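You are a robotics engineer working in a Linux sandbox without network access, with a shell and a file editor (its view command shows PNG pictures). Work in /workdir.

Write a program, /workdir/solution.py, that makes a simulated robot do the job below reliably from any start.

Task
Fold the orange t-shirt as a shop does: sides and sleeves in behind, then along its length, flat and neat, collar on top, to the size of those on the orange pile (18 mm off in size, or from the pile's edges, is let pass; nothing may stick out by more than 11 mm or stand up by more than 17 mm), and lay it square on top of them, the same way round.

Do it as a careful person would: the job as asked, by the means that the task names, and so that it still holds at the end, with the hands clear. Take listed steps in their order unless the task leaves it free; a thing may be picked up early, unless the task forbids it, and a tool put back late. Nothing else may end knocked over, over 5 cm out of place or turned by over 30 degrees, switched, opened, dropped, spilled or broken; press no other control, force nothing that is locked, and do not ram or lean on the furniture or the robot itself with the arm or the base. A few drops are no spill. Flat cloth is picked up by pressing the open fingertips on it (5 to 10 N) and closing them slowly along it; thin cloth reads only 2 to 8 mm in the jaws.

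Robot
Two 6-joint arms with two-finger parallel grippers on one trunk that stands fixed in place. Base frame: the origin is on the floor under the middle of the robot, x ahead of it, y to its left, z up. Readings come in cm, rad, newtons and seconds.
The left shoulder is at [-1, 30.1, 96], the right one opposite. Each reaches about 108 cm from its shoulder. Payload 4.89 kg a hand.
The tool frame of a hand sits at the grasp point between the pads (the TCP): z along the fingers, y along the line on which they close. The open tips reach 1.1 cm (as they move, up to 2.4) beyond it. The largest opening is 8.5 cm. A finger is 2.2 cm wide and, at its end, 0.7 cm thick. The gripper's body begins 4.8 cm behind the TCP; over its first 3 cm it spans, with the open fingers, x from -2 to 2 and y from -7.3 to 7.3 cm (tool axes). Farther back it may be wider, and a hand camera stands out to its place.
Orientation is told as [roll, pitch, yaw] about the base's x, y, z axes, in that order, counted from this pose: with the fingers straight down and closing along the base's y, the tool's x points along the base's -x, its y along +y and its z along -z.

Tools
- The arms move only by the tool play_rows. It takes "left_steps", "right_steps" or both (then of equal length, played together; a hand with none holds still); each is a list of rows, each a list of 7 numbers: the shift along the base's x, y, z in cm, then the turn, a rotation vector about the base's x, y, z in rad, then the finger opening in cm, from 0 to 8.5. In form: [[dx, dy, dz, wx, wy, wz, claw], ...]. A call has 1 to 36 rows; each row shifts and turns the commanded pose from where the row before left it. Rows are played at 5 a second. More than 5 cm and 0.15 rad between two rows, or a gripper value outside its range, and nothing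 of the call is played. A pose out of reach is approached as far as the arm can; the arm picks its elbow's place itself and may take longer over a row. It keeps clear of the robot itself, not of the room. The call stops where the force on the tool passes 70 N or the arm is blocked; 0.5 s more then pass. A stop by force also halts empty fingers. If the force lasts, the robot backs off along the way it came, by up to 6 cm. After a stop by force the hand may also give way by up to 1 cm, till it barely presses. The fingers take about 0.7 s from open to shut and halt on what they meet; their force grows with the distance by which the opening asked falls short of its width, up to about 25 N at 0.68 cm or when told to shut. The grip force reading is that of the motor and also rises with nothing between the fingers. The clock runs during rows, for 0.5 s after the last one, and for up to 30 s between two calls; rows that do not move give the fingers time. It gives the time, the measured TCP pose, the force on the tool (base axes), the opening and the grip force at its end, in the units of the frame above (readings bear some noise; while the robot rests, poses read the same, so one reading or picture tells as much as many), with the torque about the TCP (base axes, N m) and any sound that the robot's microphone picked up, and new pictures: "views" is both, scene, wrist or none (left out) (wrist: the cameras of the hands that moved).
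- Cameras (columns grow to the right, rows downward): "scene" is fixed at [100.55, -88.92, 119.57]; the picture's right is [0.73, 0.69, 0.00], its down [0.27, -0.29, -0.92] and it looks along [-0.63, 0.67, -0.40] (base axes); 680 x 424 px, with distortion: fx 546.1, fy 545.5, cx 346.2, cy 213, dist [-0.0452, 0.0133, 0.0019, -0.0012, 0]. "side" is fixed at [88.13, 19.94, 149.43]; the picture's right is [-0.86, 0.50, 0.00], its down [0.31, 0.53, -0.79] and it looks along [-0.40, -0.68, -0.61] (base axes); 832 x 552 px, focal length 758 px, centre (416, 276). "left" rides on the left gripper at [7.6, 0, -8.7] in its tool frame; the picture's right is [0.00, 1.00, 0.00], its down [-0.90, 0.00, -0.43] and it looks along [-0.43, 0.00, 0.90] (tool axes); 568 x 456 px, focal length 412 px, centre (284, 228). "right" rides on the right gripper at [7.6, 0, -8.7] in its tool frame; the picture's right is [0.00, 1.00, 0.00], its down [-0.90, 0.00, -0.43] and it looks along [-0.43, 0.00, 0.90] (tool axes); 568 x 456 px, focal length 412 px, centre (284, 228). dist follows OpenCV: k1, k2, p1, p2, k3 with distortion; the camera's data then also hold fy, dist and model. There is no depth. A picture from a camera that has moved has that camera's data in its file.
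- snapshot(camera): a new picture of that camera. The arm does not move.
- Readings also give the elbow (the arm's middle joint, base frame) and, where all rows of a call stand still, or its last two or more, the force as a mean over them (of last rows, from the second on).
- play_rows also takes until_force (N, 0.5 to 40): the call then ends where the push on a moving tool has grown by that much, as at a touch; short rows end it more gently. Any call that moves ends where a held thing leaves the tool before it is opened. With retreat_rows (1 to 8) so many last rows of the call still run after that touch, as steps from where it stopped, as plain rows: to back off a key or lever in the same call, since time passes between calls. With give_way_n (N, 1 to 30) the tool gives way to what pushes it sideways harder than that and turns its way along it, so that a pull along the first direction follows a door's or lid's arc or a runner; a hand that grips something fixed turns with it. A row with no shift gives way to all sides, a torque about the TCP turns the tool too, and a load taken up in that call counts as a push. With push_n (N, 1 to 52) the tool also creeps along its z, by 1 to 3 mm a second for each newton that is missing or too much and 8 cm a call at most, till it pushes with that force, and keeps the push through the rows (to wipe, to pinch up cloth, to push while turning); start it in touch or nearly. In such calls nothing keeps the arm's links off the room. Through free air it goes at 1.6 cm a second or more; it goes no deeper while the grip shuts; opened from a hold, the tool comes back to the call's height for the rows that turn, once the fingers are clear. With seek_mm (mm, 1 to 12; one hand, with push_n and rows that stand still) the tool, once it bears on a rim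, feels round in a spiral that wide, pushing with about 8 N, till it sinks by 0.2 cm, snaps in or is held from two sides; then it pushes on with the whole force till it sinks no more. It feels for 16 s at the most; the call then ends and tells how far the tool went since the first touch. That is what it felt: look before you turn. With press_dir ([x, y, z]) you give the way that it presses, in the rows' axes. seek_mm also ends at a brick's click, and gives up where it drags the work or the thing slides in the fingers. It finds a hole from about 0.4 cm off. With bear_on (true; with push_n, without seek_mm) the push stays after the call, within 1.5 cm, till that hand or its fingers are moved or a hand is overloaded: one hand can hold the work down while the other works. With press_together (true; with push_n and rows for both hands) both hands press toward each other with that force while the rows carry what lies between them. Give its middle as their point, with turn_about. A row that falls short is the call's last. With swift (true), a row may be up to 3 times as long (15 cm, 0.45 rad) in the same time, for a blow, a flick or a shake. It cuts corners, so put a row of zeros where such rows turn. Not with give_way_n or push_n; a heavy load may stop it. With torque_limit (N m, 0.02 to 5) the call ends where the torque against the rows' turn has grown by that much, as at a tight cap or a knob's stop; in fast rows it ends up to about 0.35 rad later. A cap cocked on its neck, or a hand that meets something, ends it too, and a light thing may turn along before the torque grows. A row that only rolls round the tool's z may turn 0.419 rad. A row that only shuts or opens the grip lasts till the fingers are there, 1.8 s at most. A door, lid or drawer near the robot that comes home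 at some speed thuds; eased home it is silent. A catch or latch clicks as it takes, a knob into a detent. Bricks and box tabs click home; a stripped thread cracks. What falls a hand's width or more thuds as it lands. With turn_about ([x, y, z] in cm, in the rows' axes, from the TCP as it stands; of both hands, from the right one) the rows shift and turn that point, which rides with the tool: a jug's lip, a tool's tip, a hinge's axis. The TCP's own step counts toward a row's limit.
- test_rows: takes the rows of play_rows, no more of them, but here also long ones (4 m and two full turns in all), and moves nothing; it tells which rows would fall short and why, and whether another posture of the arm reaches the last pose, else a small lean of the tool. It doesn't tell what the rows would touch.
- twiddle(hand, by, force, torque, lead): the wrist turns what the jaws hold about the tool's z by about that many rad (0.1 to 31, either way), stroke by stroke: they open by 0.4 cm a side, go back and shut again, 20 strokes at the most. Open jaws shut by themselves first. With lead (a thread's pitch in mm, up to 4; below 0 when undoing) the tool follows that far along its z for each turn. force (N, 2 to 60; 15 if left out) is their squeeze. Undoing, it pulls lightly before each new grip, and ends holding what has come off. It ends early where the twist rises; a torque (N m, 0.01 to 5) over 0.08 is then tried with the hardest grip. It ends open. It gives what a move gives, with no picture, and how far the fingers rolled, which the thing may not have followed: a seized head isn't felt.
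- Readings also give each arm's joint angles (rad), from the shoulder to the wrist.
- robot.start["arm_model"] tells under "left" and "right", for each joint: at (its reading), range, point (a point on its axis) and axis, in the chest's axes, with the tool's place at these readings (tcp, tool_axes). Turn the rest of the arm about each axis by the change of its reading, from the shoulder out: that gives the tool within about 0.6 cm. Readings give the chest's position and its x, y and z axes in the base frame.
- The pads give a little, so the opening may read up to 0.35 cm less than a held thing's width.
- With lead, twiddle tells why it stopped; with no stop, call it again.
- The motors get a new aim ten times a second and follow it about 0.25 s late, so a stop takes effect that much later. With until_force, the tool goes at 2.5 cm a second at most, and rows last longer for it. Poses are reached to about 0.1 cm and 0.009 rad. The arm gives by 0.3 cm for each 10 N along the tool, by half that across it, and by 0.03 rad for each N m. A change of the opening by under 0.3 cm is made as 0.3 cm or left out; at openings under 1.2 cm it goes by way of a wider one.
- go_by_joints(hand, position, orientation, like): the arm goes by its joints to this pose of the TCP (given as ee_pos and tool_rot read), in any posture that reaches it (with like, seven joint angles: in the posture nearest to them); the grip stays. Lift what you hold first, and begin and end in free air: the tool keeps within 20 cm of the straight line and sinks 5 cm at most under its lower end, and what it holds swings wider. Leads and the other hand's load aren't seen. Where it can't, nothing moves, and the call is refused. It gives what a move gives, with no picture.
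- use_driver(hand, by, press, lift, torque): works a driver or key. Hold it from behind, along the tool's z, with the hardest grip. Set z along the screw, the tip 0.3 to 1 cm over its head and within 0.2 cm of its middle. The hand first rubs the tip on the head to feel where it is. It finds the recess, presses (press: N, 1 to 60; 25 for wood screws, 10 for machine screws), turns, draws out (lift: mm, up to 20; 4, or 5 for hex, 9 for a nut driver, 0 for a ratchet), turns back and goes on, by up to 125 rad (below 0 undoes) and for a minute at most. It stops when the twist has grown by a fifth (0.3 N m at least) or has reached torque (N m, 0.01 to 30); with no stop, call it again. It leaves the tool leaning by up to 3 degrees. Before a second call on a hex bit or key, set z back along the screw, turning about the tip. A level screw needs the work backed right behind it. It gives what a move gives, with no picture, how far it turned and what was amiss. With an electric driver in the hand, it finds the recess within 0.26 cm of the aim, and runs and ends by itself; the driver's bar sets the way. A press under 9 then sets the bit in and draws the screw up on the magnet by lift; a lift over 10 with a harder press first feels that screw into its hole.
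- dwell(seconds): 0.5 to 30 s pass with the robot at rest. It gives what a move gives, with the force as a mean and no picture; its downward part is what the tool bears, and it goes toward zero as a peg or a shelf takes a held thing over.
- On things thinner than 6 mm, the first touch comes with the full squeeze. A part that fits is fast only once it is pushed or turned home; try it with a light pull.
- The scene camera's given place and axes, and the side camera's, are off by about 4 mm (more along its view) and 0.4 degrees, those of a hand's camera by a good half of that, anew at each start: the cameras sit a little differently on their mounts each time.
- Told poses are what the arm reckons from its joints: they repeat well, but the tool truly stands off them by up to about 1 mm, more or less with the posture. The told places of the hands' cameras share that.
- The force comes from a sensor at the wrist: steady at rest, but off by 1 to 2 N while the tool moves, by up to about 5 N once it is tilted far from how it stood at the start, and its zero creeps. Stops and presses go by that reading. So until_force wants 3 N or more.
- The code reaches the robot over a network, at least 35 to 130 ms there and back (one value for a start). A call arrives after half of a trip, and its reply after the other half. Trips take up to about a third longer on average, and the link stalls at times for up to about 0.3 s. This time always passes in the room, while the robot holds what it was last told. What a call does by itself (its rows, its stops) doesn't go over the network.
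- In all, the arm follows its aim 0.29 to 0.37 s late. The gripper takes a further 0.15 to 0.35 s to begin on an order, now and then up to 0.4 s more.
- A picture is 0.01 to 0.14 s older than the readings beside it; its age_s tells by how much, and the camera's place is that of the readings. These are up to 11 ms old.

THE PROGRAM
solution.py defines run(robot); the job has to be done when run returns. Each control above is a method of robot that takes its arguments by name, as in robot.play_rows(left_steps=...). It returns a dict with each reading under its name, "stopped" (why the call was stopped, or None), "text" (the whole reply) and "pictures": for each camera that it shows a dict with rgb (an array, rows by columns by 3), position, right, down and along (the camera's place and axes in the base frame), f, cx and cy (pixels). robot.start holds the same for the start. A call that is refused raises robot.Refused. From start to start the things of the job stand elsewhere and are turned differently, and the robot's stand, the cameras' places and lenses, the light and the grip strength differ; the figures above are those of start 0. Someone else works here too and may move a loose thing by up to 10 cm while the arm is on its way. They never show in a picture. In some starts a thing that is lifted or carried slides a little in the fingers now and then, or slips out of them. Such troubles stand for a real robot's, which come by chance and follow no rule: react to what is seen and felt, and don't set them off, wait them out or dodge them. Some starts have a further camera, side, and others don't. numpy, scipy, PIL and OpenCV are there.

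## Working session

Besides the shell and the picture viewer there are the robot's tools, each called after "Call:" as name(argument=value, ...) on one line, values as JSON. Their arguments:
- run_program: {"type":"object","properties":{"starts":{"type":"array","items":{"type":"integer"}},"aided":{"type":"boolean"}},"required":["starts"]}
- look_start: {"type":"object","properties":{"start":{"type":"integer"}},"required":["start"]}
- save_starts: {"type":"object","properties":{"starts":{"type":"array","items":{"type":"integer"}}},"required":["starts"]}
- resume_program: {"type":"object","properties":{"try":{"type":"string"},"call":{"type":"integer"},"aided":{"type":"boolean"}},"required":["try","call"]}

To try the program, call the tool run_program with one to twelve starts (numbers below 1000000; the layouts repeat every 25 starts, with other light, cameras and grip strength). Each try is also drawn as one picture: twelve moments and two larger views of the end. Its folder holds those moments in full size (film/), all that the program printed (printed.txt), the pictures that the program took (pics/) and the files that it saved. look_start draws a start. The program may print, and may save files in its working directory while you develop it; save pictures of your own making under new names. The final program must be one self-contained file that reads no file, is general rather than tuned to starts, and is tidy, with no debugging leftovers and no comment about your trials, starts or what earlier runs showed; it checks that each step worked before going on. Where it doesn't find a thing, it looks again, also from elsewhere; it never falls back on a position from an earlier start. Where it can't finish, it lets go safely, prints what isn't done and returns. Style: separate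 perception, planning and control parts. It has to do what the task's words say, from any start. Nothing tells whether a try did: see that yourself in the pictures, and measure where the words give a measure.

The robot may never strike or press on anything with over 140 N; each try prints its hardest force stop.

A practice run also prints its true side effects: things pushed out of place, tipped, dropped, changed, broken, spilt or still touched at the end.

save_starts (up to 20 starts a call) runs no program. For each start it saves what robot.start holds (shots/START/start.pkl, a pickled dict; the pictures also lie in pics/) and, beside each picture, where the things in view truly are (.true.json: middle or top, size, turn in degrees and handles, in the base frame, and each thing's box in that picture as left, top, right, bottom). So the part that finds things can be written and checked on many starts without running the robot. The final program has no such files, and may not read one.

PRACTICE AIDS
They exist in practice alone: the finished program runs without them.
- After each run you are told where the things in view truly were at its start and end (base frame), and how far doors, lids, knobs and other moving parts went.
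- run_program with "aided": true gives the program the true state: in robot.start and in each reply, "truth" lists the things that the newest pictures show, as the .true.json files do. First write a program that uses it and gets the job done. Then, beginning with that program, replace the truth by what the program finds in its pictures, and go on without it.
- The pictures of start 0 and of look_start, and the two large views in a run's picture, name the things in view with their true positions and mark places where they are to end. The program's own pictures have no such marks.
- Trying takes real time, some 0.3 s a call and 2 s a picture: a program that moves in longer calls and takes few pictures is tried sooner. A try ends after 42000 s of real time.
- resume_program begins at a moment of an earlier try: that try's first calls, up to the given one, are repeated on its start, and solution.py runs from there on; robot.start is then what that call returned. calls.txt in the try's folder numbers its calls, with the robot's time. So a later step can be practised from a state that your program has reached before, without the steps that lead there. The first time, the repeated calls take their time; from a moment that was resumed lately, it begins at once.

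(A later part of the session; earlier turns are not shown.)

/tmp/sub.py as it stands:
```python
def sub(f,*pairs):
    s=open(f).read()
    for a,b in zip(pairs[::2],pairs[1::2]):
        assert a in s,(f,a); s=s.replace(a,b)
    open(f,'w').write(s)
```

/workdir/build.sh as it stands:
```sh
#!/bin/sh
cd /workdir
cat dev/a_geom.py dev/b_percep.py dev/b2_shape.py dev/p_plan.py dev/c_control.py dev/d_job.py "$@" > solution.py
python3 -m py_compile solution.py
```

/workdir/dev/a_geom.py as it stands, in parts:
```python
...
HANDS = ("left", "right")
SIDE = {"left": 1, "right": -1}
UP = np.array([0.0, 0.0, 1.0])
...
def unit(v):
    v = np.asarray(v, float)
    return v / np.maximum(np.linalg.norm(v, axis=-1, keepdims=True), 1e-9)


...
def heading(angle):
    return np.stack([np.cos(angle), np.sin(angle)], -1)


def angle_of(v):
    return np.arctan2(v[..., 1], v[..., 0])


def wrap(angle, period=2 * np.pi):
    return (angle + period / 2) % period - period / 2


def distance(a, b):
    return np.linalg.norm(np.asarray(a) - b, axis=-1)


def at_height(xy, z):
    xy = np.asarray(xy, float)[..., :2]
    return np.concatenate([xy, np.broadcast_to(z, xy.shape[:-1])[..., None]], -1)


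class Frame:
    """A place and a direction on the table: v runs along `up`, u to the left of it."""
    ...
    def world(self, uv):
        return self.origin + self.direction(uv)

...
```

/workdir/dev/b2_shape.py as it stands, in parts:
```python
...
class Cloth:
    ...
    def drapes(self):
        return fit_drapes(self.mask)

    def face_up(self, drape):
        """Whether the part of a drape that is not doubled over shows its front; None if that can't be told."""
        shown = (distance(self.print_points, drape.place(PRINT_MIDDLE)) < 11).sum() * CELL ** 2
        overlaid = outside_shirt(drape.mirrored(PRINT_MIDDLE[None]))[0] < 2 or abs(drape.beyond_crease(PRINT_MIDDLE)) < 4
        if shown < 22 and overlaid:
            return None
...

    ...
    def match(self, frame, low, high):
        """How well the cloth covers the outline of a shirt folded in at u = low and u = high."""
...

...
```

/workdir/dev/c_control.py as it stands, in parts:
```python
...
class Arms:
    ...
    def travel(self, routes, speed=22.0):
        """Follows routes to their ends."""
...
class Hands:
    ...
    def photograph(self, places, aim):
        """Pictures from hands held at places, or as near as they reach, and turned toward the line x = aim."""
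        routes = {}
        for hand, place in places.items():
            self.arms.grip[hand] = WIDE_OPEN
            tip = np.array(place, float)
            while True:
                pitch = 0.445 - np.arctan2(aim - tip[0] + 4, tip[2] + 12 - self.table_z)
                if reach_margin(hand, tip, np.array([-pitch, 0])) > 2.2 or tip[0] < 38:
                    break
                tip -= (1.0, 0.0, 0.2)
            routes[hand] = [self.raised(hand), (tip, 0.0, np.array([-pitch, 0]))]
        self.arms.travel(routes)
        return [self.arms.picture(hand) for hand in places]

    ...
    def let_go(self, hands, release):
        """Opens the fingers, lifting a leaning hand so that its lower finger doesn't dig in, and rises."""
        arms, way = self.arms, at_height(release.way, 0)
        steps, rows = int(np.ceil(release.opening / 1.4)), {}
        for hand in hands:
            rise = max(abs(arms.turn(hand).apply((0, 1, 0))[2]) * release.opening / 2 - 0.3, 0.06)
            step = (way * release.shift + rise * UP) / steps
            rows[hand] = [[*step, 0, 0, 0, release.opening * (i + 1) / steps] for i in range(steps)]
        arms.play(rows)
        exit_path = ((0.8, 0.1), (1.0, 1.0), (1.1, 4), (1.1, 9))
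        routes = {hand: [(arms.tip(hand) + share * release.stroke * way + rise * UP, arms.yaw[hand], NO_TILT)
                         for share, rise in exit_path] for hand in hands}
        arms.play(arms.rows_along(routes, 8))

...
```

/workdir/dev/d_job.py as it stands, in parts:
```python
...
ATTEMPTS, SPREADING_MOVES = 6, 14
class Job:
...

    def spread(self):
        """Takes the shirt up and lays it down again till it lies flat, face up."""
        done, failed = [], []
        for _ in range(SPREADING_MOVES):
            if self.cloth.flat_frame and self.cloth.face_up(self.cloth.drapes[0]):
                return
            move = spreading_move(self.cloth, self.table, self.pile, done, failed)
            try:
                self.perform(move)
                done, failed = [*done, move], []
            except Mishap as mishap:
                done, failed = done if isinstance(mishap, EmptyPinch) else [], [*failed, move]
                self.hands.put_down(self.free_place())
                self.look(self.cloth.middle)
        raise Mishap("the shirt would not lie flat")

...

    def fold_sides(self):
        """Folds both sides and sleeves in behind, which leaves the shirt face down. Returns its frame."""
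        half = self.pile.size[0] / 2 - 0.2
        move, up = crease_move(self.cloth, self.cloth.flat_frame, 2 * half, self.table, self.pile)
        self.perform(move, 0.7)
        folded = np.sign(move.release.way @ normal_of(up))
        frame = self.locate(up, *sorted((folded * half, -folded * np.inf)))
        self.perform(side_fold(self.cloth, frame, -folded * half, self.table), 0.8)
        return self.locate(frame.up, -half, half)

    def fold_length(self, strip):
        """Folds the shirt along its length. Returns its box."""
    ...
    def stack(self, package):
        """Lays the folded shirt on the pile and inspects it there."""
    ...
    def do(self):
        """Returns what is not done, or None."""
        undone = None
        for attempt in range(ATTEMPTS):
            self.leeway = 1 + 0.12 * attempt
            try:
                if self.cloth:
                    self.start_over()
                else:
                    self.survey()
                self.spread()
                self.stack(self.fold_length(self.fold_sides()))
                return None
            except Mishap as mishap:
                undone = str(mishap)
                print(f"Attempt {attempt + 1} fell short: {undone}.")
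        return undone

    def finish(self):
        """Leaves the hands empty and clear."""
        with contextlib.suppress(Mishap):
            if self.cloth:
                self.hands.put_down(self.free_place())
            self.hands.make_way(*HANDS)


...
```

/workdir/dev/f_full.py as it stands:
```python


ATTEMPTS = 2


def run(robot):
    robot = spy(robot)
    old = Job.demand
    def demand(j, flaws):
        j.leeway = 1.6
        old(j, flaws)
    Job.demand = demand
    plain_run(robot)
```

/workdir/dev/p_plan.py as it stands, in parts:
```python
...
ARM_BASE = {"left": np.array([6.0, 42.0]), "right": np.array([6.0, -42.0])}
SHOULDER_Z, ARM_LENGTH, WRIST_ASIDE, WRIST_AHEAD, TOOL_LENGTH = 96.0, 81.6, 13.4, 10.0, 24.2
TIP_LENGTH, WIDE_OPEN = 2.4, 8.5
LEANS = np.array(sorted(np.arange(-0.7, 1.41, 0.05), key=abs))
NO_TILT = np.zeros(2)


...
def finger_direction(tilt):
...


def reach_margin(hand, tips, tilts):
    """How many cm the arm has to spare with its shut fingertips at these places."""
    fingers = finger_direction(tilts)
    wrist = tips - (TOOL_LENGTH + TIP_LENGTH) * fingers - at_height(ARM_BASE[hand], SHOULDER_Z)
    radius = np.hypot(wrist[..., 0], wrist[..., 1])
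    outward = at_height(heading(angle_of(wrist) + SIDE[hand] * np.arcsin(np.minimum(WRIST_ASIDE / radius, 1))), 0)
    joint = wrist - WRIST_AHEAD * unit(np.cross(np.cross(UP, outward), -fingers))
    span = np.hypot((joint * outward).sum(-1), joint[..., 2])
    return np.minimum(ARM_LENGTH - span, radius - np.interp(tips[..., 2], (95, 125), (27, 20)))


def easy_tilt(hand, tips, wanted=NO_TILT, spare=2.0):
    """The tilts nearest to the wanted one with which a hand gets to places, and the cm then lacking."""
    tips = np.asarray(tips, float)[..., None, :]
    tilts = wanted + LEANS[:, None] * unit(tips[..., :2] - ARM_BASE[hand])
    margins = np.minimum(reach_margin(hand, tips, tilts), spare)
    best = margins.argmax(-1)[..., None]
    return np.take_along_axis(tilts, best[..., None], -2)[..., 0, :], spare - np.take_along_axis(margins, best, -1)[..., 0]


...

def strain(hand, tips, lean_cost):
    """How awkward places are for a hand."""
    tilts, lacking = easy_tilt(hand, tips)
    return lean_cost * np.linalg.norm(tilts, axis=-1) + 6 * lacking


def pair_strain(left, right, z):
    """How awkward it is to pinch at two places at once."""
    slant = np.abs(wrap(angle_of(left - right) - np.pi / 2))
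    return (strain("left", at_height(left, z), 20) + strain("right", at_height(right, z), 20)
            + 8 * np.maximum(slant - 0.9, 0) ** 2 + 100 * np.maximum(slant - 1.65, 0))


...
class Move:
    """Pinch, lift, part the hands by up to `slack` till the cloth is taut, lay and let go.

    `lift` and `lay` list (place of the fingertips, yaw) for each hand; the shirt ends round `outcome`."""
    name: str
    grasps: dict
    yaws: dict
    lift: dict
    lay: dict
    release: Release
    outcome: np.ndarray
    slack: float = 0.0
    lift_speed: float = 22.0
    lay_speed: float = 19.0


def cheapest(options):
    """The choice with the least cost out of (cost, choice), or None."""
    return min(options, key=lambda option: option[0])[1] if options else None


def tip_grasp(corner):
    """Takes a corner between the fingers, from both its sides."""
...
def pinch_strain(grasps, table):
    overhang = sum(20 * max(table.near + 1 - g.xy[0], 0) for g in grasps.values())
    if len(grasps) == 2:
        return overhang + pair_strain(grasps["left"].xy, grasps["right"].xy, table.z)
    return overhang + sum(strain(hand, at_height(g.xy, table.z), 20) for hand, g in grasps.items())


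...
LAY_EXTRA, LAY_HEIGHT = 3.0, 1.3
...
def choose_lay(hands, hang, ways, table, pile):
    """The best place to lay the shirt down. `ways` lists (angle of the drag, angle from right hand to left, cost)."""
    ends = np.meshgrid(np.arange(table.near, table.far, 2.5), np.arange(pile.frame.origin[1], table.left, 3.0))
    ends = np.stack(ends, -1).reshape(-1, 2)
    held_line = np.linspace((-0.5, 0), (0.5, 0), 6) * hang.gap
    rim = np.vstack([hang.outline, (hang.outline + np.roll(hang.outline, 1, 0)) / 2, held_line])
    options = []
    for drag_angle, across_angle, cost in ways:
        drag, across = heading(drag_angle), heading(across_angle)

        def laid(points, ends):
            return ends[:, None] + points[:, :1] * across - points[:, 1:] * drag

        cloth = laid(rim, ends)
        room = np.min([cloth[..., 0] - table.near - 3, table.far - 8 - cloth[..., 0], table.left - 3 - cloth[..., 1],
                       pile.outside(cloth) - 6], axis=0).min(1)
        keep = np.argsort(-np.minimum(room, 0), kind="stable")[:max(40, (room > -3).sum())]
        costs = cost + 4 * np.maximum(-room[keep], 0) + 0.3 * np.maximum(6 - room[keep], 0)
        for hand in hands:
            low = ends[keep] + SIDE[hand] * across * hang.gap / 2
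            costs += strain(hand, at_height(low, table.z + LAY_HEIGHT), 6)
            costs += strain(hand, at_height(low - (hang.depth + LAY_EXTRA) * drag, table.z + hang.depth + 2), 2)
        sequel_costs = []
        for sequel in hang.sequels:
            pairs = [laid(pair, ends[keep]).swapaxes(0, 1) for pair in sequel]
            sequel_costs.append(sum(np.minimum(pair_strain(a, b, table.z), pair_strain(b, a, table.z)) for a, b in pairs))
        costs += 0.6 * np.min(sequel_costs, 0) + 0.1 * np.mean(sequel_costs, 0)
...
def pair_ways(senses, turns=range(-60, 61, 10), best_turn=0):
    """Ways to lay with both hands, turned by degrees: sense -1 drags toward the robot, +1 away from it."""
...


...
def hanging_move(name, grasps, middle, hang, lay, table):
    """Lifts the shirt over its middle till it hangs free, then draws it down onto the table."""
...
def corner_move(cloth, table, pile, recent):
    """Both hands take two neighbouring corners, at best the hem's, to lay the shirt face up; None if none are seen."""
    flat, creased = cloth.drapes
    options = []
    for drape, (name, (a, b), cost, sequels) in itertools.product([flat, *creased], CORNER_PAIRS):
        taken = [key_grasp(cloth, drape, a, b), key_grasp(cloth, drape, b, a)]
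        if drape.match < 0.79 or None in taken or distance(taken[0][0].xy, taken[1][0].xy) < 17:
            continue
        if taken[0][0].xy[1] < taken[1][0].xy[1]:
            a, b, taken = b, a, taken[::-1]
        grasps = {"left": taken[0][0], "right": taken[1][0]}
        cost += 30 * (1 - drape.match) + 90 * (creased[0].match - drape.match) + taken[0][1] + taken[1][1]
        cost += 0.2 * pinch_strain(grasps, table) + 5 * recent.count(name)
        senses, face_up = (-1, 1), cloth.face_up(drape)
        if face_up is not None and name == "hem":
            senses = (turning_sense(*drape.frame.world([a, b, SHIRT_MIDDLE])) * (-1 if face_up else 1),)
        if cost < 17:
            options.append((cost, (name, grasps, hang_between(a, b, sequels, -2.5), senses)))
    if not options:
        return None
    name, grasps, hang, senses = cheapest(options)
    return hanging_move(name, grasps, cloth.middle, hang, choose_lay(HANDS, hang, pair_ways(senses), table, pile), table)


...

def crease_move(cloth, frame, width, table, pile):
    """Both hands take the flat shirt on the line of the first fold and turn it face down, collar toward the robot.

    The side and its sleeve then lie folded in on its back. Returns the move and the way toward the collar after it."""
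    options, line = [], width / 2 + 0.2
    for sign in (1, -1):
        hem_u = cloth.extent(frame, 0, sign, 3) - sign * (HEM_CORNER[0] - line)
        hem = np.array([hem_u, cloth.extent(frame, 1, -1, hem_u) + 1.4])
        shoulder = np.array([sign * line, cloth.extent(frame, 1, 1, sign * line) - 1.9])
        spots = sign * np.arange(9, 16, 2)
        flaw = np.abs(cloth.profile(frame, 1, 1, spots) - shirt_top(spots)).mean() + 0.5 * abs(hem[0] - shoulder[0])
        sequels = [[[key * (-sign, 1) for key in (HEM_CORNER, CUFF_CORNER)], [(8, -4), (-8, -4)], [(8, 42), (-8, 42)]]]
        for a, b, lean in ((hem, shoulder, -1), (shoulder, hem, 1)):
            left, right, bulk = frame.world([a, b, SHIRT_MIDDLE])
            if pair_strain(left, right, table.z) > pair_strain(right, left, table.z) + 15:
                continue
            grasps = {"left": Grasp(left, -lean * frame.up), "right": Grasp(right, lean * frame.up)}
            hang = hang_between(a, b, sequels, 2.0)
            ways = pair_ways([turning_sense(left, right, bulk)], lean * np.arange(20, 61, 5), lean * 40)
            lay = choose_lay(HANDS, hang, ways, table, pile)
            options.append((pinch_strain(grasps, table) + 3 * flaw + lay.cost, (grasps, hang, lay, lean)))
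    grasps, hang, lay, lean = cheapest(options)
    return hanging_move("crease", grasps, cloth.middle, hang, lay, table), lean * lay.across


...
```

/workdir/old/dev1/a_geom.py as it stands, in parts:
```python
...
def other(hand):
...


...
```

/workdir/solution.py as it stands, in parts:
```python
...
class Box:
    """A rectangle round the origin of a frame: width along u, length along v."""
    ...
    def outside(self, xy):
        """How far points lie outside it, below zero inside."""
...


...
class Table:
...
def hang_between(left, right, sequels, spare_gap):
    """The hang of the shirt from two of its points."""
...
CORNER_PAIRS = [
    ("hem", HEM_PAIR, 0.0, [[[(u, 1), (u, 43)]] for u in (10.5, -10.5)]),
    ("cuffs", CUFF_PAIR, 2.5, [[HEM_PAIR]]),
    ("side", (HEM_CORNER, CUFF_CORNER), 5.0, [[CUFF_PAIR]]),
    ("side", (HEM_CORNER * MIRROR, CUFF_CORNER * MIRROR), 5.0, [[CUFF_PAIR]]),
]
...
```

```bash
cd /workdir && cat /tmp/sub.py; python3 - <<'E'
import sys; sys.path.insert(0,'/tmp')
from sub import sub
sub('dev/p_plan.py',
'''SHOULDER_Z, ARM_LENGTH, WRIST_ASIDE, WRIST_AHEAD, TOOL_LENGTH = 96.0, 81.6, 13.4, 10.0, 24.2
''','''SHOULDER_Z, SHOULDER_ASIDE, UPPER_ARM, FOREARM = 96.0, 13.8, 42.5, 39.1
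WRIST_ASIDE, WRIST_AHEAD, TOOL_LENGTH = 13.4, 10.0, 24.2
''',
'''def reach_margin(hand, tips, tilts):
    """How many cm the arm has to spare with its shut fingertips at these places."""
    fingers = finger_direction(tilts)
    wrist = tips - (TOOL_LENGTH + TIP_LENGTH) * fingers - at_height(ARM_BASE[hand], SHOULDER_Z)
    radius = np.hypot(wrist[..., 0], wrist[..., 1])
    outward = at_height(heading(angle_of(wrist) + SIDE[hand] * np.arcsin(np.minimum(WRIST_ASIDE / radius, 1))), 0)
    joint = wrist - WRIST_AHEAD * unit(np.cross(np.cross(UP, outward), -fingers))
    span = np.hypot((joint * outward).sum(-1), joint[..., 2])
    return np.minimum(ARM_LENGTH - span, radius - np.interp(tips[..., 2], (95, 125), (27, 20)))
''','''class Posture:
    """How an arm stands with its shut fingertips at places; its joints are told from the arm's base."""

    def __init__(self, hand, tips, tilts):
        self.side, self.tips, self.base = SIDE[hand], tips, at_height(ARM_BASE[hand], SHOULDER_Z)
        fingers = finger_direction(tilts)
        self.wrist = tips - (TOOL_LENGTH + TIP_LENGTH) * fingers - self.base
        self.radius = np.hypot(self.wrist[..., 0], self.wrist[..., 1])
        self.outward = at_height(heading(angle_of(self.wrist) + self.side * np.arcsin(np.minimum(WRIST_ASIDE / self.radius, 1))), 0)
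        self.joint = self.wrist - WRIST_AHEAD * unit(np.cross(np.cross(UP, self.outward), -fingers))
        self.span = np.hypot((self.joint * self.outward).sum(-1), self.joint[..., 2])

    def margin(self):
        """How many cm the arm has to spare."""
        return np.minimum(UPPER_ARM + FOREARM - self.span, self.radius - np.interp(self.tips[..., 2], (95, 125), (27, 20)))

    def room_for(self, other):
        """How far the other arm's hand and wrist stay from this upper arm."""
        bend = np.arccos(np.minimum((UPPER_ARM ** 2 + self.span ** 2 - FOREARM ** 2) / (2 * UPPER_ARM * self.span), 1))
        rise = (np.arcsin(self.joint[..., 2] / self.span) + bend)[..., None]
        way = np.cos(rise) * self.outward + np.sin(rise) * UP
        shoulder = self.base - self.side * SHOULDER_ASIDE * np.cross(UP, self.outward)
        parts = other.base + np.array([other.joint, other.wrist, (other.wrist + other.tips - other.base) / 2]) - shoulder
        return distance(parts, np.clip((parts * way).sum(-1, keepdims=True), 0, UPPER_ARM) * way).min(0)
''',
'np.minimum(reach_margin(hand, tips, tilts), spare)','np.minimum(Posture(hand, tips, tilts).margin(), spare)',
'''def strain(hand, tips, lean_cost):
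    """How awkward places are for a hand."""
    tilts, lacking = easy_tilt(hand, tips)
    return lean_cost * np.linalg.norm(tilts, axis=-1) + 6 * lacking


def pair_strain(left, right, z):
    """How awkward it is to pinch at two places at once."""
    slant = np.abs(wrap(angle_of(left - right) - np.pi / 2))
    return (strain("left", at_height(left, z), 20) + strain("right", at_height(right, z), 20)
            + 8 * np.maximum(slant - 0.9, 0) ** 2 + 100 * np.maximum(slant - 1.65, 0))
''','''def strain(tips, lean_cost):
    """How awkward places are for the hands, given by hand; from TOO_AWKWARD on they can hardly be reached."""
    cost, postures = 0.0, []
    for hand, places in tips.items():
        tilts, lacking = easy_tilt(hand, places)
        cost += lean_cost * np.linalg.norm(tilts, axis=-1) + 6 * lacking
        postures.append(Posture(hand, places, tilts))
    return cost + sum(4 * np.maximum(18.5 - a.room_for(b), 0) for a, b in itertools.permutations(postures, 2))


def pair_strain(left, right, z):
    """How awkward it is to pinch at two places at once."""
    slant = np.abs(wrap(angle_of(left - right) - np.pi / 2))
    return (strain({"left": at_height(left, z), "right": at_height(right, z)}, 20)
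            + 8 * np.maximum(slant - 0.9, 0) ** 2 + 100 * np.maximum(slant - 1.65, 0))
''',
'NO_TILT = np.zeros(2)\n','NO_TILT, TOO_AWKWARD = np.zeros(2), 13.0\n',
'''    lay_speed: float = 19.0

''','''    lay_speed: float = 19.0

    def feasible(self, table):
        """Whether the arms get everywhere without being in each other's way."""
        tips = {hand: np.array([at_height(grasp.xy, table.z), *(tip for tip, _ in self.lift.get(hand, []) + self.lay[hand])])
                for hand, grasp in self.grasps.items()}
        return strain(tips, 0).max() < TOO_AWKWARD

''',
'''    return overhang + sum(strain(hand, at_height(g.xy, table.z), 20) for hand, g in grasps.items())''',
'''    return overhang + strain({hand: at_height(g.xy, table.z) for hand, g in grasps.items()}, 20)''',
'''        for hand in hands:
            low = ends[keep] + SIDE[hand] * across * hang.gap / 2
            costs += strain(hand, at_height(low, table.z + LAY_HEIGHT), 6)
            costs += strain(hand, at_height(low - (hang.depth + LAY_EXTRA) * drag, table.z + hang.depth + 2), 2)
''','''        for back, height, lean_cost in ((0, LAY_HEIGHT, 6), (hang.depth + LAY_EXTRA, hang.depth + 2, 2)):
            middle = at_height(ends[keep] - back * drag, table.z + height)
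            costs += strain({hand: middle + at_height(SIDE[hand] * across * hang.gap / 2, 0) for hand in hands}, lean_cost)
''',
'''    if not options:
        return None
    name, grasps, hang, senses = cheapest(options)
    return hanging_move(name, grasps, cloth.middle, hang, choose_lay(HANDS, hang, pair_ways(senses), table, pile), table)
''','''    moves = (hanging_move(name, grasps, cloth.middle, hang, choose_lay(HANDS, hang, pair_ways(senses), table, pile), table)
             for _, (name, grasps, hang, senses) in sorted(options, key=lambda option: option[0])[:6])
    return next((move for move in moves if move.feasible(table)), None)
''',
'''def crease_move(cloth, frame, width, table, pile):''','''def crease_move(cloth, width, table, pile):''',
'''    The side and its sleeve then lie folded in on its back. Returns the move and the way toward the collar after it."""
    options, line = [], width / 2 + 0.2
''','''    The side and its sleeve then lie folded in on its back. None unless it lies flat, face up and within reach."""
    options, line, frame = [], width / 2 + 0.2, cloth.flat_frame
    if not (frame and cloth.face_up(cloth.drapes[0])):
        return None
''',
'''            options.append((pinch_strain(grasps, table) + 3 * flaw + lay.cost, (grasps, hang, lay, lean)))
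    grasps, hang, lay, lean = cheapest(options)
    return hanging_move("crease", grasps, cloth.middle, hang, lay, table), lean * lay.across
''','''            move = hanging_move("crease", grasps, cloth.middle, hang, lay, table)
            if move.feasible(table):
                options.append((pinch_strain(grasps, table) + 3 * flaw + lay.cost, (move, lean * lay.across)))
    return cheapest(options)
''')
sub('dev/p_plan.py','''    The side and its sleeve then lie folded in on its back. None unless it lies flat, face up and within reach."""''',
'''    The side and its sleeve then lie folded in on its back. Returns the move and the way toward the collar after it;
    None unless the shirt lies flat, face up and within reach."""''')
sub('dev/c_control.py','if reach_margin(hand, tip, np.array([-pitch, 0])) > 2.2','if Posture(hand, tip, np.array([-pitch, 0])).margin() > 2.2',
'''        self.arms.travel(routes)
        return [self.arms.picture''','''        with contextlib.suppress(Mishap):
            self.arms.travel(routes)
        return [self.arms.picture''')
sub('dev/d_job.py','''        """Takes the shirt up and lays it down again till it lies flat, face up."""
        done, failed = [], []
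        for _ in range(SPREADING_MOVES):
            if self.cloth.flat_frame and self.cloth.face_up(self.cloth.drapes[0]):
                return
''','''        """Takes the shirt up and lays it down again till it is ready for the first fold; returns the plan for that."""
        done, failed = [], []
        for _ in range(SPREADING_MOVES):
            first_fold = crease_move(self.cloth, self.width(), self.table, self.pile)
            if first_fold:
                return first_fold
''','''    def spread(self):''','''    def width(self):
        """The width to fold to, which allows for the bulge of the folds."""
        return self.pile.size[0] - 0.4

    def spread(self):''',
'''    def fold_sides(self):''','''    def fold_sides(self, move, up):''',
'''        half = self.pile.size[0] / 2 - 0.2
        move, up = crease_move(self.cloth, self.cloth.flat_frame, 2 * half, self.table, self.pile)
''','''        half = self.width() / 2
''','''                self.spread()
                self.stack(self.fold_length(self.fold_sides()))
''','''                strip = self.fold_sides(*self.spread())
                self.stack(self.fold_length(strip))
''')
E
grep -n "reach_margin\|ARM_LENGTH" dev/[abcdp]*_*.py; ./build.sh dev/x_debug.py dev/f_full.py && for k in 12 0 8; do python3 tools/mock.py $k 2>&1 | tail -3; grep 'MOVE\|PUTDOWN' /tmp/mock/m_start$k/log.txt | cut -c1-170; done
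```

```text
def sub(f,*pairs):
    s=open(f).read()
    for a,b in zip(pairs[::2],pairs[1::2]):
        assert a in s,(f,a); s=s.replace(a,b)
    open(f,'w').write(s)
Attempt 2 fell short: the shirt would not lie flat.
The shirt is not folded on the pile as asked: the shirt would not lie flat.
ok 12 966 38
MOVE string {'left': ([89.1, 25.9], [68.5, 13.8, 75.3])} way [ 0. -1.] slack 0.0
MOVE ends {'left': ([68.5, 61.6], [92.6, 61.0, 75.3]), 'right': ([68.5, 13.9], [84.4, 14.5, 75.3])} way [ 0.98 -0.17] slack 8.8
MOVE hem {'left': ([59.7, 58.8], [88.3, 12.1, 75.3]), 'right': ([54.1, 28.0], [103.7, -14.5, 75.3])} way [0.87 0.5 ] slack 0.8
MOVE hem {'left': ([88.3, 12.4], [88.3, 12.1, 75.3]), 'right': ([104.0, -14.7], [103.7, -14.5, 75.3])} way [0.87 0.5 ] slack 0.8
MOVE hem {'left': ([88.3, 12.4], [88.3, 12.1, 75.3]), 'right': ([104.0, -14.7], [103.7, -14.5, 75.3])} way [0.87 0.5 ] slack 0.8
MOVE hem {'left': ([88.3, 12.4], [88.3, 12.1, 75.3]), 'right': ([104.0, -14.7], [103.7, -14.5, 75.3])} way [0.87 0.5 ] slack 0.8
MOVE hem {'left': ([88.3, 12.4], [88.3, 12.1, 75.3]), 'right': ([104.0, -14.7], [103.7, -14.5, 75.3])} way [0.87 0.5 ] slack 0.8
MOVE hem {'left': ([88.3, 12.4], [88.3, 12.1, 75.3]), 'right': ([104.0, -14.7], [103.7, -14.5, 75.3])} way [0.87 0.5 ] slack 0.8
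MOVE hem {'left': ([88.3, 12.4], [88.3, 12.1, 75.3]), 'right': ([104.0, -14.7], [103.7, -14.5, 75.3])} way [0.87 0.5 ] slack 0.8
MOVE hem {'left': ([88.3, 12.4], [88.3, 12.1, 75.3]), 'right': ([104.0, -14.7], [103.7, -14.5, 75.3])} way [0.87 0.5 ] slack 0.8
MOVE hem {'left': ([88.3, 12.4], [88.3, 12.1, 75.3]), 'right': ([104.0, -14.7], [103.7, -14.5, 75.3])} way [0.87 0.5 ] slack 0.8
MOVE hem {'left': ([88.3, 12.4], [88.3, 12.1, 75.3]), 'right': ([104.0, -14.7], [103.7, -14.5, 75.3])} way [0.87 0.5 ] slack 0.8
MOVE hem {'left': ([88.3, 12.4], [88.3, 12.1, 75.3]), 'right': ([104.0, -14.7], [103.7, -14.5, 75.3])} way [0.87 0.5 ] slack 0.8
MOVE hem {'left': ([88.3, 12.4], [88.3, 12.1, 75.3]), 'right': ([104.0, -14.7], [103.7, -14.5, 75.3])} way [0.87 0.5 ] slack 0.8
PUTDOWN None
MOVE hem {'left': ([88.3, 12.4], [88.3, 12.1, 75.3]), 'right': ([104.0, -14.7], [103.7, -14.5, 75.3])} way [0.87 0.5 ] slack 0.8
MOVE hem {'left': ([88.3, 12.4], [88.3, 12.1, 75.3]), 'right': ([104.0, -14.7], [103.7, -14.5, 75.3])} way [0.87 0.5 ] slack 0.8
MOVE hem {'left': ([88.3, 12.4], [88.3, 12.1, 75.3]), 'right': ([104.0, -14.7], [103.7, -14.5, 75.3])} way [0.87 0.5 ] slack 0.8
MOVE hem {'left': ([88.3, 12.4], [88.3, 12.1, 75.3]), 'right': ([104.0, -14.7], [103.7, -14.5, 75.3])} way [0.87 0.5 ] slack 0.8
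MOVE hem {'left': ([88.3, 12.4], [88.3, 12.1, 75.3]), 'right': ([104.0, -14.7], [103.7, -14.5, 75.3])} way [0.87 0.5 ] slack 0.8
MOVE hem {'left': ([88.3, 12.4], [88.3, 12.1, 75.3]), 'right': ([104.0, -14.7], [103.7, -14.5, 75.3])} way [0.87 0.5 ] slack 0.8
MOVE hem {'left': ([88.3, 12.4], [88.3, 12.1, 75.3]), 'right': ([104.0, -14.7], [103.7, -14.5, 75.3])} way [0.87 0.5 ] slack 0.8
MOVE hem {'left': ([88.3, 12.4], [88.3, 12.1, 75.3]), 'right': ([104.0, -14.7], [103.7, -14.5, 75.3])} way [0.87 0.5 ] slack 0.8
MOVE hem {'left': ([88.3, 12.4], [88.3, 12.1, 75.3]), 'right': ([104.0, -14.7], [103.7, -14.5, 75.3])} way [0.87 0.5 ] slack 0.8
MOVE hem {'left': ([88.3, 12.4], [88.3, 12.1, 75.3]), 'right': ([104.0, -14.7], [103.7, -14.5, 75.3])} way [0.87 0.5 ] slack 0.8
MOVE hem {'left': ([88.3, 12.4], [88.3, 12.1, 75.3]), 'right': ([104.0, -14.7], [103.7, -14.5, 75.3])} way [0.87 0.5 ] slack 0.8
MOVE hem {'left': ([88.3, 12.4], [88.3, 12.1, 75.3]), 'right': ([104.0, -14.7], [103.7, -14.5, 75.3])} way [0.87 0.5 ] slack 0.8
MOVE hem {'left': ([88.3, 12.4], [88.3, 12.1, 75.3]), 'right': ([104.0, -14.7], [103.7, -14.5, 75.3])} way [0.87 0.5 ] slack 0.8
MOVE hem {'left': ([88.3, 12.4], [88.3, 12.1, 75.3]), 'right': ([104.0, -14.7], [103.7, -14.5, 75.3])} way [0.87 0.5 ] slack 0.8
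PUTDOWN None
The shirt lies folded on the pile.
ok 0 244 6
MOVE string {'right': ([89.1, -43.9], [68.5, 7.0, 75.3])} way [0. 1.] slack 0.0
MOVE ends {'left': ([68.5, 6.8], [91.0, 9.7, 75.3]), 'right': ([68.5, -41.1], [91.0, -37.7, 75.3])} way [1. 0.] slack 8.5
MOVE hem {'left': ([59.0, 1.6], [85.8, 11.3, 75.3]), 'right': ([59.0, -29.6], [101.2, -15.3, 75.3])} way [0.87 0.5 ] slack 0.8
MOVE crease {'left': ([88.8, 7.5], [95.4, 4.9, 75.3]), 'right': ([53.7, -13.0], [81.6, -32.9, 75.3])} way [ 0.94 -0.34] slack 2.5
MOVE side fold {'left': ([71.9, 13.9], [80.5, 10.8, 75.5]), 'right': ([52.7, -13.4], [77.9, -22.5, 75.5])} way [ 0.94 -0.34] slack 0.0
MOVE length fold {'left': ([64.3, -26.1], [77.3, 10.0, 76.2]), 'right': ([80.2, -31.7], [93.1, 4.2, 76.2])} way [0.34 0.94] slack 0.0
MOVE stack {'left': ([76.9, 9.0], [81.6, -70.0, 80.3]), 'right': ([92.7, 3.1], [85.5, -86.4, 80.3])} way [0.97 0.23] slack 0.0
PUTDOWN None
The shirt lies folded on the pile.
ok 8 233 6
MOVE string {'left': ([63.9, 15.6], [63.0, 3.4, 75.3])} way [ 0. -1.] slack 0.0
MOVE ends {'left': ([63.0, 51.4], [39.6, 53.6, 75.3]), 'right': ([63.0, 3.6], [31.4, 7.1, 75.3])} way [-0.98  0.17] slack 8.8
MOVE hem {'left': ([69.9, 40.2], [78.3, 29.8, 75.3]), 'right': ([64.4, 9.5], [67.7, 0.9, 75.3])} way [ 0.94 -0.34] slack 0.8
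MOVE crease {'left': ([31.9, 19.2], [55.1, 36.7, 75.3]), 'right': ([70.0, 5.3], [80.9, 6.0, 75.3])} way [0.77 0.64] slack 2.5
MOVE side fold {'left': ([34.5, 8.7], [55.2, 26.1, 75.5]), 'right': ([61.8, -10.5], [69.4, -4.1, 75.5])} way [0.77 0.64] slack 0.0
MOVE length fold {'left': ([53.9, 35.2], [78.5, 5.8, 76.2]), 'right': ([41.3, 24.6], [65.8, -4.8, 76.2])} way [ 0.64 -0.77] slack 0.0
MOVE stack {'left': ([78.0, 6.9], [49.5, -12.3, 80.3]), 'right': ([64.9, -4.2], [49.0, -29.4, 80.3])} way [ 1.   -0.03] slack 0.0
PUTDOWN None
```

```bash
cd /workdir && python3 - <<'E'
import glob,re,numpy as np, solution as S
seen={}
for f in sorted(glob.glob('runs/03[345]*/log.txt')):
    k=int(f.split('start')[1].split('/')[0])%25
    for l in open(f):
        m=re.match(r"\s+PILE True \[\s*([-\d.]+)\s+([-\d.]+)\s*\] ([-\d.]+) .*near=np.float64\(([\d.]+)\), far=np.float64\(([\d.]+)\), left=np.float64\(([\d.]+)",l)
        if m: seen[k]=[float(x) for x in m.groups()]
for k in sorted(seen):
    x,y,yaw,near,far,left=seen[k]; f=S.Frame((x,y),S.heading(np.radians(yaw+90)))
    tip=S.at_height(f.world((8.3,7.5)),80.3); t,lack=S.easy_tilt('left',tip)
    tip2=S.at_height(f.world((-8.3,7.5)),80.3); t2,lack2=S.easy_tilt('right',tip2)
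    print(k,seen[k],'left lean',round(float(np.linalg.norm(t)),2),'lack',round(float(lack),1),'right lean',round(float(np.linalg.norm(t2)),2), 'strain',round(float(S.strain({'left':tip,'right':tip2},0)),1))
E
```

```text
0 [75.7, -79.7, -77.3, 45.75, 117.0, 20.25] left lean 1.1 lack 26.9 right lean 0.05 strain 161.5
1 [58.5, -34.7, -111.8, 25.75, 97.75, 65.5] left lean 0.2 lack 0.0 right lean 0.0 strain 0.0
2 [55.6, -31.2, -72.2, 21.0, 92.0, 69.5] left lean 0.0 lack 0.0 right lean 0.0 strain 0.0
3 [57.2, -37.5, -98.4, 31.0, 102.0, 55.0] left lean 0.15 lack 0.0 right lean 0.0 strain 0.0
4 [49.4, -38.7, -85.6, 21.25, 92.25, 59.25] left lean 0.0 lack 0.0 right lean 0.0 strain 0.0
5 [49.8, -28.9, -80.5, 21.25, 92.5, 64.75] left lean 0.0 lack 0.0 right lean 0.0 strain 0.0
6 [82.4, -30.0, -83.2, 45.75, 117.25, 69.75] left lean 0.65 lack 0.0 right lean 0.0 strain 0.0
7 [50.6, -16.4, -116.6, 20.75, 92.25, 74.75] left lean 0.0 lack 0.0 right lean 0.0 strain 0.0
8 [41.5, -20.6, -90.0, 21.25, 92.75, 70.0] left lean 0.0 lack 0.0 right lean 0.0 strain 0.0
9 [65.3, -18.4, -108.4, 31.0, 102.25, 74.75] left lean 0.0 lack 0.0 right lean 0.0 strain 0.0
10 [57.8, -24.1, -67.7, 30.5, 101.5, 64.25] left lean 0.0 lack 0.0 right lean 0.0 strain 0.0
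11 [56.3, -23.9, -92.2, 30.5, 102.25, 64.5] left lean 0.0 lack 0.0 right lean 0.0 strain 0.0
12 [80.5, -10.4, -64.3, 45.5, 116.75, 79.5] left lean 0.0 lack 0.0 right lean 0.0 strain 0.0
13 [55.9, -29.7, -99.5, 25.5, 97.25, 60.5] left lean 0.0 lack 0.0 right lean 0.0 strain 0.0
14 [52.1, -32.3, -60.4, 26.0, 97.5, 59.75] left lean 0.0 lack 0.0 right lean 0.0 strain 0.0
15 [50.4, -40.2, -86.1, 25.5, 97.0, 60.5] left lean 0.0 lack 0.0 right lean 0.0 strain 0.0
16 [54.7, -35.0, -109.3, 35.5, 106.5, 59.5] left lean 0.1 lack 0.0 right lean 0.0 strain 0.0
17 [64.4, -41.0, -111.8, 36.0, 106.5, 59.75] left lean 0.6 lack 0.0 right lean 0.0 strain 0.0
18 [51.9, -33.4, -74.1, 25.75, 96.75, 65.0] left lean 0.0 lack 0.0 right lean 0.0 strain 0.0
19 [48.2, -37.1, -88.9, 21.0, 92.0, 55.5] left lean 0.0 lack 0.0 right lean 0.0 strain 0.0
20 [58.0, -30.5, -105.4, 30.75, 102.25, 54.75] left lean 0.05 lack 0.0 right lean 0.0 strain 0.0
21 [65.5, -46.4, -96.5, 30.75, 102.25, 54.75] left lean 0.75 lack 0.0 right lean 0.0 strain 0.0
22 [62.0, -41.3, -108.4, 26.25, 97.5, 59.75] left lean 0.5 lack 0.0 right lean 0.0 strain 0.0
```

```bash
cd /workdir && cat > /tmp/lay.py <<'E'
import sys; sys.path.insert(0,'/workdir')
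import numpy as np, solution as S
from solution import *
T={12:((80.5,-10.4),-64.3,45.5,116.75,79.5),6:((82.4,-30),-83,45.75,117,69.75),0:((75.7,-79.7),-77,45.75,117,20.25),7:((50.6,-16.4),-116.6,20.75,92,74.75),9:((65.3,-18.4),-108,31,102,74.75),16:((54.7,-35),-109,35.5,106.5,59.5)}
c,yaw,near,far,left=T[int(sys.argv[1])]; table=Table(74,near,far,left); pile=Box(Frame(c,heading(np.radians(yaw+90))),np.array([21,23.5]))
name,(a,b),cost,seq=CORNER_PAIRS[0]; hang=hang_between(a,b,seq,-2.5)
for sense in (1,-1):
  for t in range(-60,61,10):
    lay=choose_lay(HANDS,hang,pair_ways([sense],[t]),table,pile)
    laid=lambda p: lay.end+p[:,:1]*lay.across-p[:,1:]*lay.drag
    cl=laid(hang.outline); room=np.min([cl[:,0]-near-3,far-8-cl[:,0],left-3-cl[:,1],pile.outside(cl)-6],0).min()
    st=[strain({h:at_height(lay.end-back*lay.drag+SIDE[h]*lay.across*hang.gap/2,74+z) for h in HANDS},0) for back,z in((0,1.3),(hang.depth+3,hang.depth+2))]
    sq=[min(pair_strain(*laid(s[0]),74),pair_strain(*laid(s[0])[::-1],74)) for s in hang.sequels]
    print(sense,t,lay.end,round(lay.cost,1),'room',round(room,1),'hard',np.round(st,1),'sequels',np.round(sq,1))
E
python3 /tmp/lay.py 12
```

```text
1 -60 [93.  16.6] 32.8 room 1.0 hard [ 0.  13.7] sequels [71.1  4. ]
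1 -50 [95.5 19.6] 37.8 room -0.2 hard [ 0.  16.4] sequels [93.4  7. ]
1 -40 [90.5 19.6] 23.1 room -1.1 hard [0.  6.7] sequels [65.9  3. ]
1 -30 [93.  25.6] 16.9 room 0.9 hard [0. 0.] sequels [97.1  8.2]
1 -20 [98.  22.6] 19.4 room 0.2 hard [0. 0.] sequels [71.9 12.8]
1 -10 [95.5 22.6] 16.3 room 0.2 hard [0. 0.] sequels [50.8 13. ]
1 0 [95.5 25.6] 19.8 room 0.3 hard [0. 0.] sequels [37.6 18.6]
1 10 [100.5  -7.4] 26.8 room -2.1 hard [0. 0.] sequels [10.  53.4]
1 20 [98.  -4.4] 13.8 room -0.6 hard [0. 0.] sequels [ 4.8 41.2]
1 30 [95.5 -1.4] 12.0 room -0.5 hard [0. 0.] sequels [ 0.2 25.7]
1 40 [93.   1.6] 17.8 room -1.9 hard [0. 0.] sequels [ 0. 15.]
1 50 [93.   1.6] 22.0 room -2.6 hard [0. 0.] sequels [ 0. 16.]
1 60 [90.5  7.6] 25.9 room -2.6 hard [0. 0.] sequels [ 0. 10.]
-1 -60 [63.  52.6] 12.0 room -0.2 hard [0. 0.] sequels [24.7  0. ]
-1 -50 [63.  52.6] 14.0 room 1.5 hard [0. 0.] sequels [69.6  3. ]
-1 -40 [60.5 49.6] 16.0 room 1.1 hard [0. 0.] sequels [90.6  7. ]
-1 -30 [58.  46.6] 18.2 room 1.0 hard [0. 0.] sequels [107.6  10.2]
-1 -20 [55.5 43.6] 20.9 room 0.2 hard [0. 0.] sequels [73.3 16.8]
-1 -10 [50.5 37.6] 27.5 room -1.6 hard [0.  1.5] sequels [47.5 17. ]
-1 0 [ 55.5 -10.4] 27.8 room -2.7 hard [0. 0.] sequels [13.6 27.8]
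-1 10 [53.  25.6] 82.0 room -1.4 hard [ 0.  57.4] sequels [26.8 12. ]
-1 20 [53.  19.6] 85.2 room -1.3 hard [ 0.  69.1] sequels [5.6 2.8]
-1 30 [55.5 13.6] 98.0 room -1.5 hard [ 0.  85.3] sequels [0.2 3.2]
-1 40 [58.  13.6] 127.5 room -1.6 hard [  0.  113.9] sequels [0. 2.]
-1 50 [58.  10.6] 135.7 room -3.5 hard [  0.  113.2] sequels [0. 0.]
-1 60 [60.5 10.6] 149.5 room -2.9 hard [  0.  128.3] sequels [0. 0.]
```

```bash
cd /workdir && python3 - <<'E'
import sys; sys.path.insert(0,'/tmp')
from sub import sub
sub('dev/p_plan.py','''    rim = np.vstack([hang.outline, (hang.outline + np.roll(hang.outline, 1, 0)) / 2, held_line])
''','''    spots = np.vstack([hang.outline, (hang.outline + np.roll(hang.outline, 1, 0)) / 2, held_line, hang.outline / 2])
''','cloth = laid(rim, ends)','cloth = laid(spots, ends)',
'''        costs = cost + 4 * np.maximum(-room[keep], 0) + 0.3 * np.maximum(6 - room[keep], 0)
''','''        costs = cost + np.interp(room[keep], (-100, -3, 0, 6), (1500, 14, 2, 0))
''')
E
./build.sh dev/x_debug.py dev/f_full.py; python3 /tmp/lay.py 12 | awk 'NR>1&&NR<9||NR>13&&NR<21'; for k in 12 0 6 7 17; do python3 tools/mock.py $k 2>&1 | tail -2; grep 'MOVE\|PUTDOWN' /tmp/mock/m_start$k/log.txt | head -9| cut -c1-170; done
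```

```text
1 -50 [95.5 19.6] 38.0 room -0.2 hard [ 0.  16.4] sequels [93.4  7. ]
1 -40 [90.5 19.6] 23.0 room -1.1 hard [0.  6.7] sequels [65.9  3. ]
1 -30 [93.  25.6] 17.1 room 0.9 hard [0. 0.] sequels [97.1  8.2]
1 -20 [98.  22.6] 19.6 room 0.2 hard [0. 0.] sequels [71.9 12.8]
1 -10 [95.5 22.6] 16.5 room 0.2 hard [0. 0.] sequels [50.8 13. ]
1 0 [95.5 25.6] 20.0 room 0.3 hard [0. 0.] sequels [37.6 18.6]
1 10 [93.  31.6] 28.7 room -2.2 hard [0. 0.] sequels [19.6 16.6]
-1 -60 [63.  52.6] 12.1 room -0.2 hard [0. 0.] sequels [24.7  0. ]
-1 -50 [63.  52.6] 14.2 room 1.5 hard [0. 0.] sequels [69.6  3. ]
-1 -40 [60.5 49.6] 16.2 room 1.1 hard [0. 0.] sequels [90.6  7. ]
-1 -30 [58.  46.6] 18.4 room 1.0 hard [0. 0.] sequels [107.6  10.2]
-1 -20 [55.5 43.6] 21.1 room 0.2 hard [0. 0.] sequels [73.3 16.8]
-1 -10 [50.5 37.6] 27.3 room -1.6 hard [0.  1.5] sequels [47.5 17. ]
-1 0 [48.  34.6] 46.9 room -0.5 hard [ 0.  23.3] sequels [25.8 22.6]
The shirt lies folded on the pile.
ok 12 239 6
MOVE string {'left': ([89.1, 25.9], [68.5, 13.8, 75.3])} way [ 0. -1.] slack 0.0
MOVE ends {'left': ([68.5, 61.6], [92.6, 61.0, 75.3]), 'right': ([68.5, 13.9], [84.4, 14.5, 75.3])} way [ 0.98 -0.17] slack 8.8
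MOVE hem {'left': ([59.7, 58.8], [76.8, 60.5, 75.3]), 'right': ([54.1, 28.0], [50.2, 45.1, 75.3])} way [-0.5   0.87] slack 0.8
MOVE crease {'left': ([72.3, 58.6], [60.3, 50.6, 75.3]), 'right': ([92.5, 23.5], [46.7, 13.0, 75.3])} way [-0.94  0.34] slack 2.5
MOVE side fold {'left': ([84.3, 42.4], [75.2, 45.7, 75.5]), 'right': ([81.2, 9.3], [56.2, 18.3, 75.5])} way [-0.94  0.34] slack 0.0
MOVE length fold {'left': ([48.5, 12.6], [61.7, 48.7, 76.2]), 'right': ([64.2, 7.0], [77.3, 42.9, 76.2])} way [0.34 0.94] slack 0.0
MOVE stack {'left': ([61.1, 47.8], [84.3, 0.7, 80.3]), 'right': ([77.0, 42.1], [91.4, -14.5, 80.3])} way [0.91 0.42] slack 0.0
PUTDOWN None
The shirt lies folded on the pile.
ok 0 244 6
MOVE string {'right': ([89.1, -43.9], [68.5, 7.0, 75.3])} way [0. 1.] slack 0.0
MOVE ends {'left': ([68.5, 6.8], [91.0, 9.7, 75.3]), 'right': ([68.5, -41.1], [91.0, -37.7, 75.3])} way [1. 0.] slack 8.5
MOVE hem {'left': ([59.0, 1.6], [85.8, 11.3, 75.3]), 'right': ([59.0, -29.6], [101.2, -15.3, 75.3])} way [0.87 0.5 ] slack 0.8
MOVE crease {'left': ([88.8, 7.5], [95.4, 4.9, 75.3]), 'right': ([53.7, -13.0], [81.6, -32.9, 75.3])} way [ 0.94 -0.34] slack 2.5
MOVE side fold {'left': ([71.9, 13.9], [80.5, 10.8, 75.5]), 'right': ([52.7, -13.4], [77.9, -22.5, 75.5])} way [ 0.94 -0.34] slack 0.0
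MOVE length fold {'left': ([64.3, -26.1], [77.3, 10.0, 76.2]), 'right': ([80.2, -31.7], [93.1, 4.2, 76.2])} way [0.34 0.94] slack 0.0
MOVE stack {'left': ([76.9, 9.0], [81.6, -70.0, 80.3]), 'right': ([92.7, 3.1], [85.5, -86.4, 80.3])} way [0.97 0.23] slack 0.0
PUTDOWN None
The shirt lies folded on the pile.
ok 6 237 5
MOVE string {'left': ([89.1, 6.1], [68.5, 0.1, 75.3])} way [ 0. -1.] slack 0.0
MOVE ends {'left': ([68.5, 48.1], [95.1, 41.4, 75.3]), 'right': ([68.5, 0.4], [86.9, -5.1, 75.3])} way [ 0.98 -0.17] slack 8.8
MOVE hem {'left': ([62.2, 39.0], [101.2, 16.4, 75.3]), 'right': ([56.6, 8.3], [85.8, -10.2, 75.3])} way [ 0.87 -0.5 ] slack 0.8
MOVE crease {'left': ([53.7, 14.2], [74.5, 40.6, 75.3]), 'right': ([88.9, -6.2], [97.5, 7.6, 75.3])} way [0.82 0.57] slack 2.5
MOVE side fold {'left': ([51.4, 14.4], [73.6, 29.9, 75.5]), 'right': ([77.1, -7.1], [85.0, -1.5, 75.5])} way [0.82 0.57] slack 0.0
MOVE length fold {'left': ([73.2, 39.2], [95.2, 7.8, 76.2]), 'right': ([59.5, 29.4], [81.3, -1.7, 76.2])} way [ 0.57 -0.82] slack 0.0
MOVE stack {'left': ([94.3, 8.8], [89.4, -20.7, 80.3]), 'right': ([80.6, -1.1], [91.1, -37.5, 80.3])} way [1.  0.1] slack 0.0
PUTDOWN None
The shirt lies folded on the pile.
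ok 7 229 5
MOVE string {'left': ([64.1, 20.1], [63.2, 8.0, 75.3])} way [ 0. -1.] slack 0.0
MOVE ends {'left': ([63.2, 56.1], [39.9, 49.3, 75.3]), 'right': ([63.2, 8.2], [31.6, 2.6, 75.3])} way [-0.98  0.17] slack 8.5
MOVE hem {'left': ([70.2, 35.7], [81.0, 34.4, 75.3]), 'right': ([64.6, 5.0], [70.5, 5.5, 75.3])} way [ 0.94 -0.34] slack 0.8
MOVE crease {'left': ([34.6, 23.9], [56.7, 51.4, 75.3]), 'right': ([72.8, 9.8], [79.8, 18.5, 75.3])} way [0.82 0.57] slack 2.5
MOVE side fold {'left': ([33.7, 25.2], [55.8, 40.6, 75.5]), 'right': ([59.4, 3.7], [67.2, 9.2, 75.5])} way [0.82 0.57] slack 0.0
MOVE length fold {'left': ([55.4, 50.0], [77.4, 18.6, 76.2]), 'right': ([41.7, 40.4], [63.6, 9.0, 76.2])} way [ 0.57 -0.82] slack 0.0
MOVE stack {'left': ([76.7, 19.7], [61.6, -11.8, 80.3]), 'right': ([62.9, 9.7], [53.9, -27.1, 80.3])} way [ 0.89 -0.45] slack 0.0
PUTDOWN None
The shirt lies folded on the pile.
ok 17 231 5
MOVE string {'left': ([78.6, -5.1], [62.8, -11.2, 75.3])} way [ 0. -1.] slack 0.0
MOVE ends {'left': ([62.8, 36.6], [45.2, 33.4, 75.3]), 'right': ([62.8, -11.1], [45.2, -13.8, 75.3])} way [-1.  0.] slack 8.8
MOVE hem {'left': ([77.3, 25.4], [93.0, 18.2, 75.3]), 'right': ([77.3, -5.8], [82.5, -10.7, 75.3])} way [ 0.94 -0.34] slack 0.8
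MOVE crease {'left': ([46.6, 7.7], [70.9, 40.6, 75.3]), 'right': ([84.8, -6.4], [84.6, 2.9, 75.3])} way [0.94 0.34] slack 2.5
MOVE side fold {'left': ([42.1, 21.2], [67.2, 30.2, 75.5]), 'right': ([61.2, -6.1], [70.0, -2.9, 75.5])} way [0.94 0.34] slack 0.0
MOVE length fold {'left': ([69.5, 39.5], [82.4, 3.6, 76.2]), 'right': ([53.6, 33.9], [66.6, -2.2, 76.2])} way [ 0.34 -0.94] slack 0.0
MOVE stack {'left': ([82.0, 4.6], [75.2, -36.5, 80.3]), 'right': ([66.2, -1.3], [68.6, -52.0, 80.3])} way [ 0.92 -0.39] slack 0.0
PUTDOWN None
```

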